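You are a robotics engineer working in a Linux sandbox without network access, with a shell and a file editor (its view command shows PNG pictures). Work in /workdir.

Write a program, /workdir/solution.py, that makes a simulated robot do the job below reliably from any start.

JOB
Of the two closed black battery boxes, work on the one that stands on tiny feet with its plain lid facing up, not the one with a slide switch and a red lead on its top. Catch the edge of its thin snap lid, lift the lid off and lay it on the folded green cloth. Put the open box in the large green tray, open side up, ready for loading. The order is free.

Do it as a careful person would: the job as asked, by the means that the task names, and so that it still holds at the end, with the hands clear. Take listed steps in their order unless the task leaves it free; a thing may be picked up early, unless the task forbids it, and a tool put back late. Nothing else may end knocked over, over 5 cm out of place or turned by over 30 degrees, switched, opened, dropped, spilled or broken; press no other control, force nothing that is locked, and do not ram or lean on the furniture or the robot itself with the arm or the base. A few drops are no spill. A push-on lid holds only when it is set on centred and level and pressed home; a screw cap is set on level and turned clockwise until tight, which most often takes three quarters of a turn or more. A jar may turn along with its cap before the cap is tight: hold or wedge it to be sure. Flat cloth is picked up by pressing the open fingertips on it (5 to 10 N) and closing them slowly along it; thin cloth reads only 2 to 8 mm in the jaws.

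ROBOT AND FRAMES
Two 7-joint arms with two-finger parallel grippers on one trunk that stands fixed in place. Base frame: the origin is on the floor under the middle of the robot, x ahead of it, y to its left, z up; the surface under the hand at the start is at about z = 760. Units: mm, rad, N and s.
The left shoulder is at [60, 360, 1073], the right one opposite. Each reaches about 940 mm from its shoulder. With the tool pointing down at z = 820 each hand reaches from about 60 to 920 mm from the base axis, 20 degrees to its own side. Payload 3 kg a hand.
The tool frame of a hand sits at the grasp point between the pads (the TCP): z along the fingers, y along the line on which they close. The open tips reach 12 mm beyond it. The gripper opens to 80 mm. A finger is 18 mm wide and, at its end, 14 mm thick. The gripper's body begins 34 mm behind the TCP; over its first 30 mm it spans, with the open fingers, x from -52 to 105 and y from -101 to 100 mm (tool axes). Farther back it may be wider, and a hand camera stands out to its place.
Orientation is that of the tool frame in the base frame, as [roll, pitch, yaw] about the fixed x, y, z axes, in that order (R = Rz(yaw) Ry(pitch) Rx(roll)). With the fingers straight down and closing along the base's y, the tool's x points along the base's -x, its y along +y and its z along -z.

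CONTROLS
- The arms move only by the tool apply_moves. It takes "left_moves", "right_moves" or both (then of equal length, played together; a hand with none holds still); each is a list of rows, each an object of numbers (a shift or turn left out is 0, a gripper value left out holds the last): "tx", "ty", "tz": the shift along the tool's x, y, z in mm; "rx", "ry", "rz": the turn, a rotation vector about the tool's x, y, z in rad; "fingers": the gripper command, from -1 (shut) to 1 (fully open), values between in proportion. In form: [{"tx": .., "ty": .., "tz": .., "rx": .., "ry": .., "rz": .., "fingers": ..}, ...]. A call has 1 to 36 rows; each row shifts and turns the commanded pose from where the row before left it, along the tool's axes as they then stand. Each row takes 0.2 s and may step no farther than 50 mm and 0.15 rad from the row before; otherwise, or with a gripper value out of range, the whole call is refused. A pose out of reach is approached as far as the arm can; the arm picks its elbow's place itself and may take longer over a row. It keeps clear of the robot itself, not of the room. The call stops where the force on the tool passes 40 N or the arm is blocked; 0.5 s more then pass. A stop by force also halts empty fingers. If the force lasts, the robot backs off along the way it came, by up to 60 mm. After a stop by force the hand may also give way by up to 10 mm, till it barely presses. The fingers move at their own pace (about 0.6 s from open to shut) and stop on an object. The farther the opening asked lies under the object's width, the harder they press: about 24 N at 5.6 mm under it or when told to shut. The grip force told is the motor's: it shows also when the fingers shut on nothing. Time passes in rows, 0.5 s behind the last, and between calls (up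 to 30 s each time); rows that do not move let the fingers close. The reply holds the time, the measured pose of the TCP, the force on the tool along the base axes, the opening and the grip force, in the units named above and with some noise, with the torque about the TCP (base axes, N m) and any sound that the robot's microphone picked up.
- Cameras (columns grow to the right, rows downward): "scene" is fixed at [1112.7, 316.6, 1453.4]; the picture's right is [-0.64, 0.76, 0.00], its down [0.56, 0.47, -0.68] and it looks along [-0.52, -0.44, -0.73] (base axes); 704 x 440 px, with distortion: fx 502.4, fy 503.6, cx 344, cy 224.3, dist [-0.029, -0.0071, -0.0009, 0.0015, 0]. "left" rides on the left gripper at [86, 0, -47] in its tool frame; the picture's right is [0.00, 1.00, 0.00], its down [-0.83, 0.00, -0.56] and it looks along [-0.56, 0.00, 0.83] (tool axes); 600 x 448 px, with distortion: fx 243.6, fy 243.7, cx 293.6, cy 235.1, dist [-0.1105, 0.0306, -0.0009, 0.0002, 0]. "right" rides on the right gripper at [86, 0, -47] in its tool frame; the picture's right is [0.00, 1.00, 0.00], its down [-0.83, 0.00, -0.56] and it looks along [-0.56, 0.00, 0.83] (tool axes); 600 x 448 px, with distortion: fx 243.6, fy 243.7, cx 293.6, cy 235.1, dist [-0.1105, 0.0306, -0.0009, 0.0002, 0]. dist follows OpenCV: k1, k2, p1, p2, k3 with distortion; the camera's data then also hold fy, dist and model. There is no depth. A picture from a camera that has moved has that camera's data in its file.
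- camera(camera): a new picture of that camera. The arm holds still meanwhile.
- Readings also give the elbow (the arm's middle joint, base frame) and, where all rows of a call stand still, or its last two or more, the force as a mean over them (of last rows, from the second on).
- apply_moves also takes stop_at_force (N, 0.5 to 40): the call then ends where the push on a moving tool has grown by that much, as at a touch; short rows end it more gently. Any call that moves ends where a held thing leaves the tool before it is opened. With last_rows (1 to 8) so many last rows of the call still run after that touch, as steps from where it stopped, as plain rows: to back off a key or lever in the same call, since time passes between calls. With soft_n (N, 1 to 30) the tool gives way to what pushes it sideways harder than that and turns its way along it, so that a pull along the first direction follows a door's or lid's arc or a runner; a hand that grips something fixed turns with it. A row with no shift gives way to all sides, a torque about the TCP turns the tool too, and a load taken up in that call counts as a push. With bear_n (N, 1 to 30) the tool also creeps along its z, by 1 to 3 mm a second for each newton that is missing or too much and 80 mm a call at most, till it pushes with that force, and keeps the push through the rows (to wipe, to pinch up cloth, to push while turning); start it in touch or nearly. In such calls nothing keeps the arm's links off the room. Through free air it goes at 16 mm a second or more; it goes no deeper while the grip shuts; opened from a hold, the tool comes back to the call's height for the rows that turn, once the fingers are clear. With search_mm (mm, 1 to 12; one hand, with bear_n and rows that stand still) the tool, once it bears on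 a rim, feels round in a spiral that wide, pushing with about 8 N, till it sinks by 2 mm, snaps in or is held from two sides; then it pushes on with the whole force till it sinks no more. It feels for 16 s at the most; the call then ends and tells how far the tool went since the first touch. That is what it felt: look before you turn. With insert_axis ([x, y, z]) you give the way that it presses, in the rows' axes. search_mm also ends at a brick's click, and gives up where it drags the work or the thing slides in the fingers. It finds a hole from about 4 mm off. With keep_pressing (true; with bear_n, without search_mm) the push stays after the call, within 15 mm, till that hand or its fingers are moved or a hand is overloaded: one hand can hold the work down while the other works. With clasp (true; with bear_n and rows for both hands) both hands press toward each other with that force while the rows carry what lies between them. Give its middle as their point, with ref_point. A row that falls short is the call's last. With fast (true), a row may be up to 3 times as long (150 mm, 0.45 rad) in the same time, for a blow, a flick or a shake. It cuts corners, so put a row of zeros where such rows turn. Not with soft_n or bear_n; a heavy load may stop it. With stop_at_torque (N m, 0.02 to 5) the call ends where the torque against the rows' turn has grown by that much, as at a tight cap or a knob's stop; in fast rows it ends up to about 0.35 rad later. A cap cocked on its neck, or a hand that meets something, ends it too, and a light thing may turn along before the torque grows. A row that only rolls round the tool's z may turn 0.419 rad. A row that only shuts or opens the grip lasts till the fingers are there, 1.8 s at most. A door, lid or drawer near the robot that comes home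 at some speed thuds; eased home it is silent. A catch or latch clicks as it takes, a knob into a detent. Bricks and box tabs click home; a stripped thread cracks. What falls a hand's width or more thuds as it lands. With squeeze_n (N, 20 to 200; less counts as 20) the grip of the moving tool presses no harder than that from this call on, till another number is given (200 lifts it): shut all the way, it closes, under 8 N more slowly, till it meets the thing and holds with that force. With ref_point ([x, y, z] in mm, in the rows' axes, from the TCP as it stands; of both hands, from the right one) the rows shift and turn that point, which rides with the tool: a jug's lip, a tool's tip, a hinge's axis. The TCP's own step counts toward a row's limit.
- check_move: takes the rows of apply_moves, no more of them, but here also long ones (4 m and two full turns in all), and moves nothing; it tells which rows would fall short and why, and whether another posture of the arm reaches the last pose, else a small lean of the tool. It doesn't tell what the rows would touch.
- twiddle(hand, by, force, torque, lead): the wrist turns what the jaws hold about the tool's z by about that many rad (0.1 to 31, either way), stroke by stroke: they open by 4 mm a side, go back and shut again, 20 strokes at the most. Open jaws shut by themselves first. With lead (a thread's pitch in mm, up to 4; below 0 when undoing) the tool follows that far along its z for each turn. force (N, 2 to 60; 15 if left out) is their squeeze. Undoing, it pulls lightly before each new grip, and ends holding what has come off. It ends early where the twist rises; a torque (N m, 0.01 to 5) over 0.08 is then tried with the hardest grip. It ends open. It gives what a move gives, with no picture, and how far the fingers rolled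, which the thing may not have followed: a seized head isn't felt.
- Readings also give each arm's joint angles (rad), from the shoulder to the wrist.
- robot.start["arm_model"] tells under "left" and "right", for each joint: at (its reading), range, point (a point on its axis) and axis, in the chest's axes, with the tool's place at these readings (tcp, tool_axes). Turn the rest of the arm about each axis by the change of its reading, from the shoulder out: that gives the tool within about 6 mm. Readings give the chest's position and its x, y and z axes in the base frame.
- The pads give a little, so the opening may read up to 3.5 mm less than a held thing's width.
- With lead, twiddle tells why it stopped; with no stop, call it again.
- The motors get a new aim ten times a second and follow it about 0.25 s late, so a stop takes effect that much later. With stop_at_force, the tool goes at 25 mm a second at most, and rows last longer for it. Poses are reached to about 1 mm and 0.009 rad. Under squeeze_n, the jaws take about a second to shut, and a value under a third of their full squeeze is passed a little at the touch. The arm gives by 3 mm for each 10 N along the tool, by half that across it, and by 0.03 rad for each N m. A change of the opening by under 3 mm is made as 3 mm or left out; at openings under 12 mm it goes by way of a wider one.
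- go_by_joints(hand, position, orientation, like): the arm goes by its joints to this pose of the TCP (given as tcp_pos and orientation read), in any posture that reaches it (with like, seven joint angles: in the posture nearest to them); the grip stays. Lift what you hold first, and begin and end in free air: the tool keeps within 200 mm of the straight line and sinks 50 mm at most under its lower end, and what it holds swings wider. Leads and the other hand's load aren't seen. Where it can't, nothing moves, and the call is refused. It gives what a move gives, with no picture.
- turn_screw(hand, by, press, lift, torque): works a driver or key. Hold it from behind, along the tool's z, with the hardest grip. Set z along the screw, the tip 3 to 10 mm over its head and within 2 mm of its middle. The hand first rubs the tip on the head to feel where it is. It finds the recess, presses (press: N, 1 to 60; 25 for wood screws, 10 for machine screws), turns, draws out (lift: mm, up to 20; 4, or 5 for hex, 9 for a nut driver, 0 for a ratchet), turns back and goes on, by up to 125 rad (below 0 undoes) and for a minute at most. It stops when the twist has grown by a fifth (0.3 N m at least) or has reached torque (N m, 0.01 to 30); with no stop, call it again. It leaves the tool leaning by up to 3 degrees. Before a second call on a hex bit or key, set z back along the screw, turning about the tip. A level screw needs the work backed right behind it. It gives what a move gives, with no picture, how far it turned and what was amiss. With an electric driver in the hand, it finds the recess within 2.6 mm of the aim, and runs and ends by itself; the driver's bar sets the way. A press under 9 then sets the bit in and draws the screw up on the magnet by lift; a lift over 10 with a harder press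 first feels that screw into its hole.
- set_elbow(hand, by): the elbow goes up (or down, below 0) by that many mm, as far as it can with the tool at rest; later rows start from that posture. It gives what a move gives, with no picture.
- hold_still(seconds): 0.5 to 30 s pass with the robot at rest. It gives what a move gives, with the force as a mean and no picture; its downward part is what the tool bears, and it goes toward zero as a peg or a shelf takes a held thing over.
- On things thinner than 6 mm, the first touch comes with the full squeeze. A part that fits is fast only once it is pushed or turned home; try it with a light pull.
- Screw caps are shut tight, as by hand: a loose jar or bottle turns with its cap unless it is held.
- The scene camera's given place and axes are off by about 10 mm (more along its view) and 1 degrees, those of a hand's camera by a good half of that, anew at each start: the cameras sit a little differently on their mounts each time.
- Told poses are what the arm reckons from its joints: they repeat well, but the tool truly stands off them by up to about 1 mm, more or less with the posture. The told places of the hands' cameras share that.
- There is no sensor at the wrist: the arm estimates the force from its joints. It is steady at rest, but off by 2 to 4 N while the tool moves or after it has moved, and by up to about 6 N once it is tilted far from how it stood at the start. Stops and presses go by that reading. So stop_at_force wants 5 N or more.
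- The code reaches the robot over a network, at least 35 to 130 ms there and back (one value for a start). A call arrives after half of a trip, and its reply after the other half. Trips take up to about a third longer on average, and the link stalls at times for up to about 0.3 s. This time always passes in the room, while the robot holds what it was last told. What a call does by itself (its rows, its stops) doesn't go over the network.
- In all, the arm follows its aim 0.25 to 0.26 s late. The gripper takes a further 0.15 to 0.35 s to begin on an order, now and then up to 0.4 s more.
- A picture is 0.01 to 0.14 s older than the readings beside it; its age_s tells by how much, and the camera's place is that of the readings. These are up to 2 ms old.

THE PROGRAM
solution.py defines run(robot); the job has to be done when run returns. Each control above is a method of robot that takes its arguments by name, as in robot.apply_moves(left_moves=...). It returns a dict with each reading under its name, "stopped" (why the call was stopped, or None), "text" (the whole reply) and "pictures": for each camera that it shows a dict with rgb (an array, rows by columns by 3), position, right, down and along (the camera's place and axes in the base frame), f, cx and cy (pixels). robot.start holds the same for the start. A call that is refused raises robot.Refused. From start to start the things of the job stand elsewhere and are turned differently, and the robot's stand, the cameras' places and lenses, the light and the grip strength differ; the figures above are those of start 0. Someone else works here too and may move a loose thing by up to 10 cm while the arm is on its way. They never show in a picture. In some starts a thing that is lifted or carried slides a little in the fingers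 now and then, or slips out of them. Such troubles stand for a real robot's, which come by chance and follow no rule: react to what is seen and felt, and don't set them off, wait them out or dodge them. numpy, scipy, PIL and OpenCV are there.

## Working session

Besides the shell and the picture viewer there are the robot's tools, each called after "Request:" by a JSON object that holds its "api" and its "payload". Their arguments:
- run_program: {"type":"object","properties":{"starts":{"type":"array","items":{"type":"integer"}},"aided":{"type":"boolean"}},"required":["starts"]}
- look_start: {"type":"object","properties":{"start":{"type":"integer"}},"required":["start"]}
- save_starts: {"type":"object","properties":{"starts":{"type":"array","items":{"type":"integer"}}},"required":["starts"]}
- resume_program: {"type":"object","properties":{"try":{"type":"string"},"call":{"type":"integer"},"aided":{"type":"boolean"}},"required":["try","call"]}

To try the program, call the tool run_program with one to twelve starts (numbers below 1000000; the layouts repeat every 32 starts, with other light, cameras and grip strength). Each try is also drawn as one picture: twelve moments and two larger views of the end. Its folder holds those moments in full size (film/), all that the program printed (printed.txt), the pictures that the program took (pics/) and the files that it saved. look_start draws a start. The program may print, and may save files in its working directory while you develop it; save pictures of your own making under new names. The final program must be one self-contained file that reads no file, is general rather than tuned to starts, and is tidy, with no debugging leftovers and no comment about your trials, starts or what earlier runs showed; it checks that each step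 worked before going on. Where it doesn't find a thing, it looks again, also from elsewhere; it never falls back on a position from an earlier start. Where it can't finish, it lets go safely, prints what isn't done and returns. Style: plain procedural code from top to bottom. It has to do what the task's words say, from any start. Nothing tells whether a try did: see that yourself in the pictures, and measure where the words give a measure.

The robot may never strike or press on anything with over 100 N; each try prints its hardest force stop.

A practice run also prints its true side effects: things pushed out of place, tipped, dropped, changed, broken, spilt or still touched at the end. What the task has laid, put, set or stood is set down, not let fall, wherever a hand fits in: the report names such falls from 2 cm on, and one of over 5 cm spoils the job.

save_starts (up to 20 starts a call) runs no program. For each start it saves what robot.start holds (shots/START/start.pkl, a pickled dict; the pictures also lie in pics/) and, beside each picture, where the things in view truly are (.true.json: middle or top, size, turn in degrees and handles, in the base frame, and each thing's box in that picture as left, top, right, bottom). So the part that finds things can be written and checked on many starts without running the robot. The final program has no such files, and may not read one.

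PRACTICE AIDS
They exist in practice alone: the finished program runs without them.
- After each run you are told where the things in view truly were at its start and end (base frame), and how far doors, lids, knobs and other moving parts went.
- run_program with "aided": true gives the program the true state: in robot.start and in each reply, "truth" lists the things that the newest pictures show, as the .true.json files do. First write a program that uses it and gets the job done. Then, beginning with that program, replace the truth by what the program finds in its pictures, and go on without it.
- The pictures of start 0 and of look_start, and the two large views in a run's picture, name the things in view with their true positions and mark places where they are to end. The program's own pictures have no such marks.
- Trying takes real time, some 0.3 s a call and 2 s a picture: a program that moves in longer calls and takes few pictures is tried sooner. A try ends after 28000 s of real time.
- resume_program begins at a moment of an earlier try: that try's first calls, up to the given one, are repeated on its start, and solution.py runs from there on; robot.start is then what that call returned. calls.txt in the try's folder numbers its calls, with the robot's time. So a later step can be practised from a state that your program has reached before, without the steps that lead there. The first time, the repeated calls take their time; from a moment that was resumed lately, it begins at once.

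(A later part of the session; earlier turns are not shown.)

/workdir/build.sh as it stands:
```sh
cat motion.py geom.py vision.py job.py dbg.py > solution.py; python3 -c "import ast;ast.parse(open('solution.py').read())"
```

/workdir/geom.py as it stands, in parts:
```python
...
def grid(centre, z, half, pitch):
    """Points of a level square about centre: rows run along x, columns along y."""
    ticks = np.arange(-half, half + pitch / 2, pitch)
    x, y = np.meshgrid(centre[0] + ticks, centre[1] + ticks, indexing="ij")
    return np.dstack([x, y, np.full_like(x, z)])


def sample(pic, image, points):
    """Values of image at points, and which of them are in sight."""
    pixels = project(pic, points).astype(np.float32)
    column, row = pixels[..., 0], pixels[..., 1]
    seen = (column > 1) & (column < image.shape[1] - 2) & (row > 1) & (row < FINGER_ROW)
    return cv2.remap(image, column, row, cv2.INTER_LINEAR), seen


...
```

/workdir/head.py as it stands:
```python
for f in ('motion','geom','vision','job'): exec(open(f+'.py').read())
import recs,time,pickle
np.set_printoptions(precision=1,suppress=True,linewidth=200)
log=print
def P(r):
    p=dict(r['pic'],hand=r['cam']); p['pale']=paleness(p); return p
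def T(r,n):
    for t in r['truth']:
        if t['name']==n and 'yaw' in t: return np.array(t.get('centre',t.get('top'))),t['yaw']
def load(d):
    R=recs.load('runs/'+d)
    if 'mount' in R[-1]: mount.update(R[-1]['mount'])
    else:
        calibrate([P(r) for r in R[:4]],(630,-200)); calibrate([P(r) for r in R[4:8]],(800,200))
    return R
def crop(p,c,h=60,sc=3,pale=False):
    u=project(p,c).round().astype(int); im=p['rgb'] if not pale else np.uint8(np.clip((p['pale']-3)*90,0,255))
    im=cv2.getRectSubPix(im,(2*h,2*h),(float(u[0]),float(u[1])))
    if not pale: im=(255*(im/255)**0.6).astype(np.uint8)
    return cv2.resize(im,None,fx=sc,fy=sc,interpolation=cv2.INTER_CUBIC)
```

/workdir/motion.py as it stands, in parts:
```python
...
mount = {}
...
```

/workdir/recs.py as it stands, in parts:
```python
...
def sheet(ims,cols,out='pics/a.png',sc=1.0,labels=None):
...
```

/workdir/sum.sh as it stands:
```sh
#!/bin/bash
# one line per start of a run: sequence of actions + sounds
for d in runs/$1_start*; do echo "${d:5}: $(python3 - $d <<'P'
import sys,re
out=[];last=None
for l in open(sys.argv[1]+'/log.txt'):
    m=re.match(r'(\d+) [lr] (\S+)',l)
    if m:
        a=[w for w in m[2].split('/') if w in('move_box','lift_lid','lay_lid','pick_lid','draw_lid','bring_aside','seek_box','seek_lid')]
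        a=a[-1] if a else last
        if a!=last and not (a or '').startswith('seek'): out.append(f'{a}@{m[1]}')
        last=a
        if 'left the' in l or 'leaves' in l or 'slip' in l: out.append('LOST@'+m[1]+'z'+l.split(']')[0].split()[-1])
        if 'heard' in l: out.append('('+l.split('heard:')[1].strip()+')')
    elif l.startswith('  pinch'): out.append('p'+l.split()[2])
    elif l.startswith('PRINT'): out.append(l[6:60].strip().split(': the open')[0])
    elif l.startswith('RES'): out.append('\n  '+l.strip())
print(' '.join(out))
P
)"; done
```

```bash
cd /workdir; ls runs/037*; ls runs/037*/pics | head -40; cat runs/037*/log.txt | head -60
```

```text
calls.txt
film
film.png
log.txt
pics
printed.txt
rec000.pkl
rec001.pkl
rec002.pkl
rec003.pkl
rec004.pkl
rec005.pkl
rec006.pkl
rec007.pkl
rec008.pkl
rec009.pkl
rec010.pkl
rec011.pkl
rec012.pkl
rec013.pkl
rec014.pkl
rec015.pkl
rec016.pkl
rec017.pkl
rec018.pkl
rec019.pkl
rec020.pkl
rec021.pkl
rec022.pkl
rec023.pkl
rec024.pkl
rec025.pkl
rec026.pkl
rec027.pkl
rec028.pkl
rec029.pkl
rec030.pkl
rec031.pkl
rec032.pkl
rec033.pkl
rec034.pkl
rec035.pkl
rec036.pkl
rec037.pkl
rec038.pkl
rec039.pkl
rec040.pkl
rec041.pkl
rec042.pkl
rec043.pkl
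rec044.pkl
rec045.pkl
rec046.pkl
rec047.pkl
rec048.pkl
rec049.pkl
rec050.pkl
rec051.pkl
rec052.pkl
rec053.pkl
rec054.pkl
rec055.pkl
rec056.pkl
rec057.pkl
rec058.pkl
rec059.pkl
rec060.pkl
rec061.pkl
rec062.pkl
rec063.pkl
rec064.pkl
rec065.pkl
rec066.pkl
rec067.pkl
rec068.pkl
rec069.pkl
rec070.pkl
rec071.pkl
rec072.pkl
rec073.pkl
rec074.pkl
rec075.pkl
rec076.pkl
rec077.pkl
rec078.pkl
rec079.pkl
rec080.pkl
rec081.pkl
rec082.pkl
rec083.pkl
rec084.pkl
rec085.pkl
rec086.pkl
rec087.pkl
rec088.pkl
rec089.pkl
rec090.pkl
rec091.pkl
rec092.pkl
rec093.pkl
rec094.pkl
rec095.pkl
rec096.pkl
rec097.pkl
rec098.pkl
rec099.pkl
rec100.pkl
rec101.pkl
rec102.pkl
rec103.pkl
rec104.pkl
rec105.pkl
rec106.pkl
rec107.pkl
rec108.pkl
rec109.pkl
rec110.pkl
rec111.pkl
rec112.pkl
rec113.pkl
rec114.pkl
rec115.pkl
rec116.pkl
rec117.pkl
rec118.pkl
rec119.pkl
rec120.pkl
rec121.pkl
solution.py
104_right.json
104_right.png
106_right.json
106_right.png
109_right.json
109_right.png
111_right.json
111_right.png
113_right.json
113_right.png
116_right.json
116_right.png
124_right.json
124_right.png
126_right.json
126_right.png
128_right.json
128_right.png
131_right.json
131_right.png
152_right.json
152_right.png
154_right.json
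154_right.png
163_right.json
163_right.png
165_right.json
165_right.png
171_right.json
171_right.png
173_right.json
173_right.png
175_right.json
175_right.png
178_right.json
178_right.png
187_right.json
187_right.png
189_right.json
189_right.png
1 r prepare 137.8 [639.6, -319.0, 835.4] [3.136, 0.0, -1.574] [-0.1, 0.5, -1.8] g 0.0 1.9 
2 r seek_box/sightings/inspect/travel 141.4 [617.7, -93.7, 873.3] [-3.136, -0.176, 3.14] [-1.5, 0.5, -0.1] g 0.0 2.6 
3 PIC 0 r seek_box/sightings/inspect ('box', [577, -43, 771], -176, 0) ('box lid', [616, -142, 763], -5, 180)
4 r seek_box/sightings/inspect/travel 143.1 [617.0, 16.1, 874.9] [3.135, -0.175, 3.141] [-1.4, 0.3, -1.1] g 0.0 1.9 
5 PIC 1 r seek_box/sightings/inspect ('box', [577, -43, 771], -176, 0) ('box lid', [616, -142, 763], -5, 180)
  thing [ 617.4 -141.4  764.3] [85.3 -1.6 -0.8] 1.0 0.02 0.02
  thing [578.4 -42.7 779.5] [93.6 -0.8 -1.5] 0.99 0.08 0.23
6 r view/travel 146.8 [597.0, -88.3, 959.9] [-3.14, -0.173, 3.14] [-0.7, 0.3, -0.6] g 0.0 2.3 
7 PIC 2 r view ('box', [577, -43, 771], -176, 0) ('box lid', [616, -142, 763], -5, 180)
8 r seek_lid/sightings/inspect/travel 148.8 [633.2, -173.5, 873.8] [-3.138, -0.173, 3.14] [-0.8, -0.1, 0.3] g 0.0 2.4 
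9 PIC 3 r seek_lid/sightings/inspect ('box', [577, -43, 771], -176, 0) ('box lid', [616, -142, 763], -5, 180)
10 r seek_lid/sightings/inspect/travel 150.6 [630.7, -62.6, 874.8] [3.137, -0.176, -3.136] [-0.9, -1.8, -0.9] g 0.0 2.0 
11 PIC 4 r seek_lid/sightings/inspect ('box', [577, -43, 771], -176, 0) ('box lid', [616, -142, 763], -5, 180)
  thing [578.6 -42.1 777.6] [93.3 -2.2 -0.4] 0.92 0.08 0.25
  thing [ 617.5 -142.   763.2] [85.3 -2.4 -2.2] 0.83 0.02 0.02
12 r view/travel 155.1 [651.6, -316.4, 959.6] [-3.14, -0.176, 3.14] [-0.3, 1.5, -0.6] g 0.0 1.9 
13 PIC 5 r view ('box', [577, -43, 771], -176, 0) ('box lid', [616, -142, 763], -5, 180)
  plan -26.8 [ 617.5 -142.   763.2] 265 32
  draw 0.7 [ 617.5 -141.8  763.2] 175 [-34.   9.   0.]
14 r draw_lid/come_down_on/travel 157.5 [617.7, -142.4, 835.6] [3.14, 0.0, 3.058] [-0.6, 0.4, -0.4] g 2.0 0.0 
15 r draw_lid/come_down_on/lower 160.7 [618.3, -141.7, 785.5] [3.14, 0.0, 3.06] [-0.3, -1.0, -1.5] g 2.0 0.1 
16 r draw_lid/come_down_on/lower 162.9 [617.9, -142.7, 776.6] [3.14, -0.002, 3.06] [0.0, 0.0, -1.2] g 2.0 0.1  the force on the tool changed by as much as 
17 r draw_lid 166.9 [585.3, -133.6, 776.4] [-3.138, 0.009, 3.056] [-0.2, 0.1, 3.3] g 2.0 0.1 
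18 r draw_lid/rise 168.8 [583.6, -133.9, 833.1] [-3.138, 0.007, 3.058] [-1.7, -0.2, -1.6] g 2.0 0.0 
19 r seek_box/sightings/inspect/travel 170.2 [611.6, -98.0, 874.8] [-3.141, -0.178, -3.14] [-1.0, 0.3, -2.0] g 2.0 0.0 
20 PIC 6 r seek_box/sightings/inspect ('box', [536, -47, 771], -52, 179) ('box lid', [583, -133, 764], -6, 179)
21 r seek_box/sightings/inspect/travel 172.0 [611.4, 12.6, 874.0] [-3.141, -0.178, -3.14] [-1.1, 0.7, -0.6] g 2.0 0.1 
22 PIC 7 r seek_box/sightings/inspect ('box', [536, -47, 771], -52, 179) ('box lid', [583, -133, 764], -6, 179)
  thing [536.3 -46.3 775.1] [37.6  0.2  0.6] 0.99 0.03 0.07
  thing [ 584.5 -132.9  764.8] [84.6 -1.5 -1.9] 0.92 0.02 0.03
23 r view/travel 175.5 [594.0, -88.8, 958.4] [3.14, -0.174, -3.142] [-0.5, 0.3, -0.9] g 2.0 0.0 
24 PIC 8 r view ('box', [536, -47, 771], -52, 179) ('box lid', [583, -133, 764], -6, 179)
25 r lift_lid/hover/travel 177.9 [536.0, -46.5, 844.0] [-3.137, 0.007, -2.487] [-0.1, -0.6, -1.8] g 41.9 0.1 
26 PIC 9 r lift_lid/hover ('box', [536, -47, 771], -52, 179) ('box lid', [583, -133, 764], -6, 179)
  hover [536.8 -45.4 775.2] [37.6  0.1  0.6] 0.89
27 r lift_lid/feel_top 179.9 [537.2, -45.0, 795.5] [3.14, -0.005, -2.487] [-0.1, 0.5, -1.0] g 14.9 0.1 
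28 r lift_lid/feel_top 183.2 [537.3, -44.8, 790.6] [3.14, -0.005, -2.487] [-0.9, -0.1, -0.4] g 14.9 0.0  the force on the tool changed by as much as 
29 r lift_lid/feel_top 185.1 [537.5, -44.7, 790.5] [3.14, -0.005, -2.487] [-0.7, -0.1, -0.6] g 14.9 0.0  the force on the tool changed by as much as 
30 r lift_lid/feel_top 187.3 [537.6, -44.7, 790.3] [3.141, -0.002, -2.489] [-0.3, 0.2, 4.2] g 14.9 0.1 
31 r lift_lid 188.5 [535.9, -45.7, 793.6] [3.141, -0.002, -2.48] [-0.9, 0.5, -1.8] g 14.9 0.0 
32 r lift_lid/fingers 189.5 [536.0, -45.6, 793.6] [3.141, -0.002, -2.48] [-0.9, 0.4, -1.8] g 41.9 0.0 
33 r lift_lid/settle 190.9 [537.0, -45.0, 789.5] [3.142, -0.002, -2.489] [-0.9, 0.1, -1.6] g 41.9 0.0 
34 r lift_lid/settle 192.1 [537.6, -46.2, 788.8] [3.142, -0.002, -2.489] [-1.0, 0.0, -1.2] g 41.9 0.1 
35 r lift_lid/settle 193.3 [536.7, -45.1, 788.8] [-3.14, 0.007, -2.489] [-1.1, 0.2, -1.0] g 41.9 0.1 
36 r lift_lid/settle 194.6 [536.8, -45.0, 788.7] [-3.142, -0.002, -2.48] [-1.1, 0.3, -1.8] g 41.9 0.1 
37 r lift_lid/settle 195.8 [536.8, -45.0, 788.7] [-3.142, -0.002, -2.48] [-1.1, 0.3, -1.8] g 41.9 0.1 
38 r lift_lid/settle 197.1 [535.8, -45.6, 789.6] [-3.14, 0.007, -2.489] [-0.7, 0.5, -1.9] g 41.9 0.0 
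39 r lift_lid/settle 198.3 [537.5, -45.9, 788.7] [-3.141, -0.002, -2.489] [-1.5, 0.1, -1.5] g 41.9 0.0 
40 r lift_lid/settle 199.5 [536.9, -45.1, 788.8] [-3.141, -0.002, -2.489] [-1.6, 0.2, -1.9] g 41.9 0.0 
41 r lift_lid/settle 200.7 [536.9, -45.1, 788.7] [-3.141, -0.002, -2.489] [-1.7, 0.2, -2.0] g 41.9 0.1 
42 r lift_lid/settle 201.9 [536.9, -45.1, 789.8] [3.133, 0.0, -2.48] [-1.4, 0.2, -1.8] g 41.9 0.2 
43 r lift_lid/settle 203.2 [536.4, -45.8, 789.0] [-3.14, 0.007, -2.48] [-1.9, 0.0, -1.7] g 41.9 0.0 
44 r lift_lid/fingers 204.9 [536.5, -45.9, 788.8] [-3.14, 0.007, -2.48] [-1.9, -0.1, -1.5] g 32.2 23.2 
  pinch 790.3 1.3 1.3 1.5 32.2 True
45 PIC 10 r lift_lid ('box', [536, -47, 771], -52, 179) ('box lid', [583, -133, 764], -6, 179)
46 r lift_lid 208.3 [537.5, -45.3, 830.6] [-3.141, 0.0, -2.489] [-1.6, 0.0, -0.3] g 32.2 23.2 
47 PIC 11 r lift_lid ('box', [537, -46, 813], -53, 180) ('box lid', [583, -133, 763], -6, 180)
  lift 68 -10 32.2
48 r lift_lid 213.7 [536.9, -45.5, 789.0] [-3.14, -0.002, -2.489] [-0.8, 0.4, 1.0] g 32.2 22.9 
49 r lift_lid/fingers 214.7 [536.9, -45.6, 788.9] [-3.14, -0.002, -2.489] [-0.6, 0.3, 0.2] g 42.3 0.0 
```

```bash
cd /workdir; ./build.sh; python3 - <<'P'
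exec(open('head.py').read())
R=recs.load('runs/037_start31')[:10]
mount.update(R[-1]['mount'])
ims=[];L=[]
for k in (0,1,6,7):
    r=R[k]; p=P(r); c=r['places']['tray']['at']
    im=sample(p,p['rgb'],grid(c,770,140,0.6))[0][::-1,::-1]
    ims.append((255*(im/255)**0.6).astype(np.uint8)); L.append(f"c{r['call']}")
recs.sheet(ims,2,labels=L)
P
```

```text
(no output)
```

View /workdir/pics/a.png

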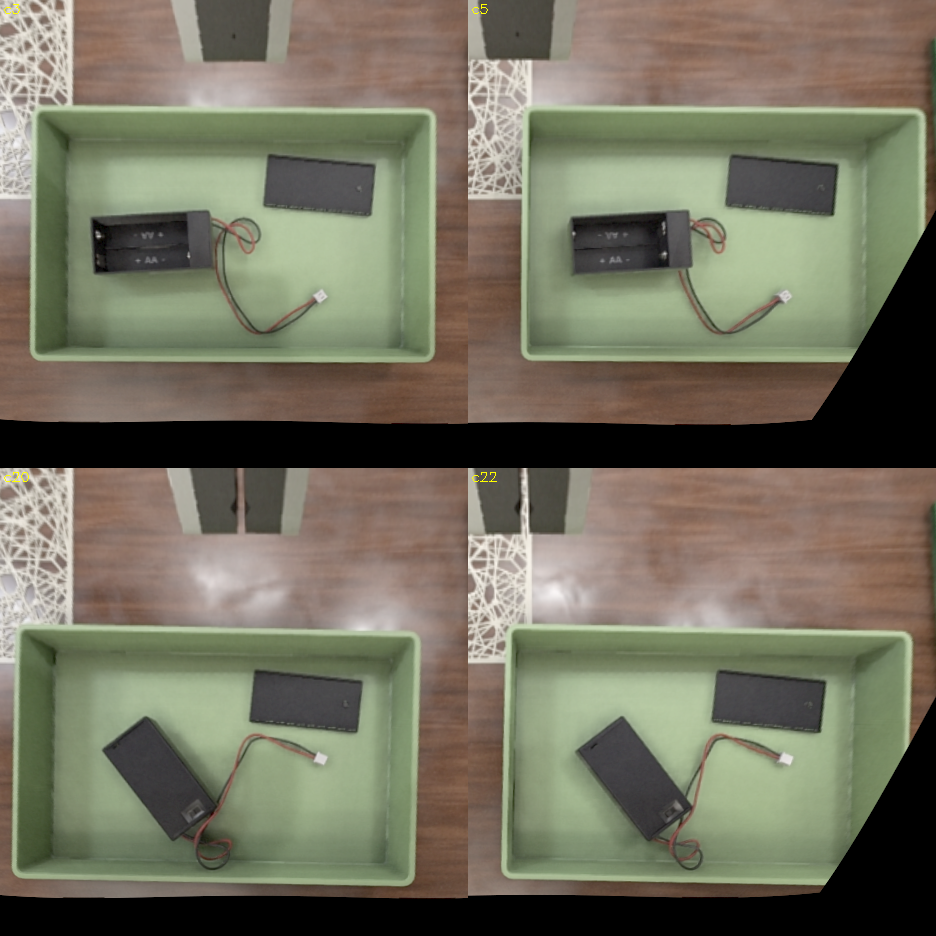

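```bash
cd /workdir; for r in 014 024 025 029 031; do ./sum.sh $r | grep LOST | sed -E 's/ p[0-9.]+//g' | cut -c1-260; done
```

```text
014_start11: move_box@22 (pop) (snap) lift_lid@42 (pop) LOST@120z812.5 (snap) move_box@221 Not done: too many tries
014_start12: move_box@22 (pop) (snap) lift_lid@43 (pop) lay_lid@59 LOST@59z818.0 Done
014_start13: move_box@22 (pop) (snap) lift_lid@42 (pop) (snap) (pop) lay_lid@67 LOST@67z817.4 Not done: the lid was not found
014_start16: move_box@30 LOST@35z818.6 (pop) lift_lid@62 move_box@139 pick_lid@164 Not done: too many tries
014_start20: move_box@23 (pop) (snap) lift_lid@43 (pop) LOST@57z817.1 pick_lid@125 Not done: too many tries
024_start13: move_box@22 (pop) (snap) lift_lid@46 (pop) LOST@119z797.3 lift_lid@128 lay_lid@143 LOST@143z817.7 pick_lid@157 LOST@161z815.2 LOST@169z874.6 pick_lid@176 lay_lid@181 Done
025_start45: move_box@22 LOST@27z816.5 bring_aside@28 move_box@29 move_box@44 LOST@50z820.5 bring_aside@51 move_box@52 move_box@67 (pop) lift_lid@91 (snap) lay_lid@141 (thud, thud, thud, thud) (thud) Not done: the battery box was not found standing on it
031_start31: move_box@22 (pop) lift_lid@46 lay_lid@58 LOST@58z820.5 pick_lid@72 lay_lid@77 LOST@77z814.2 pick_lid@98 pick_lid@115 pick_lid@132 pick_lid@149 pick_lid@166 pick_lid@183 pick_lid@200 pick_lid@217 pick_lid@234 pick_lid@251 pick_lid@268 pick_lid@285 
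031_start60: move_box@22 LOST@28z819.5 move_box@34 (pop) lift_lid@58 lift_lid@78 lay_lid@90 LOST@90z820.6 pick_lid@104 lay_lid@109 Done
```

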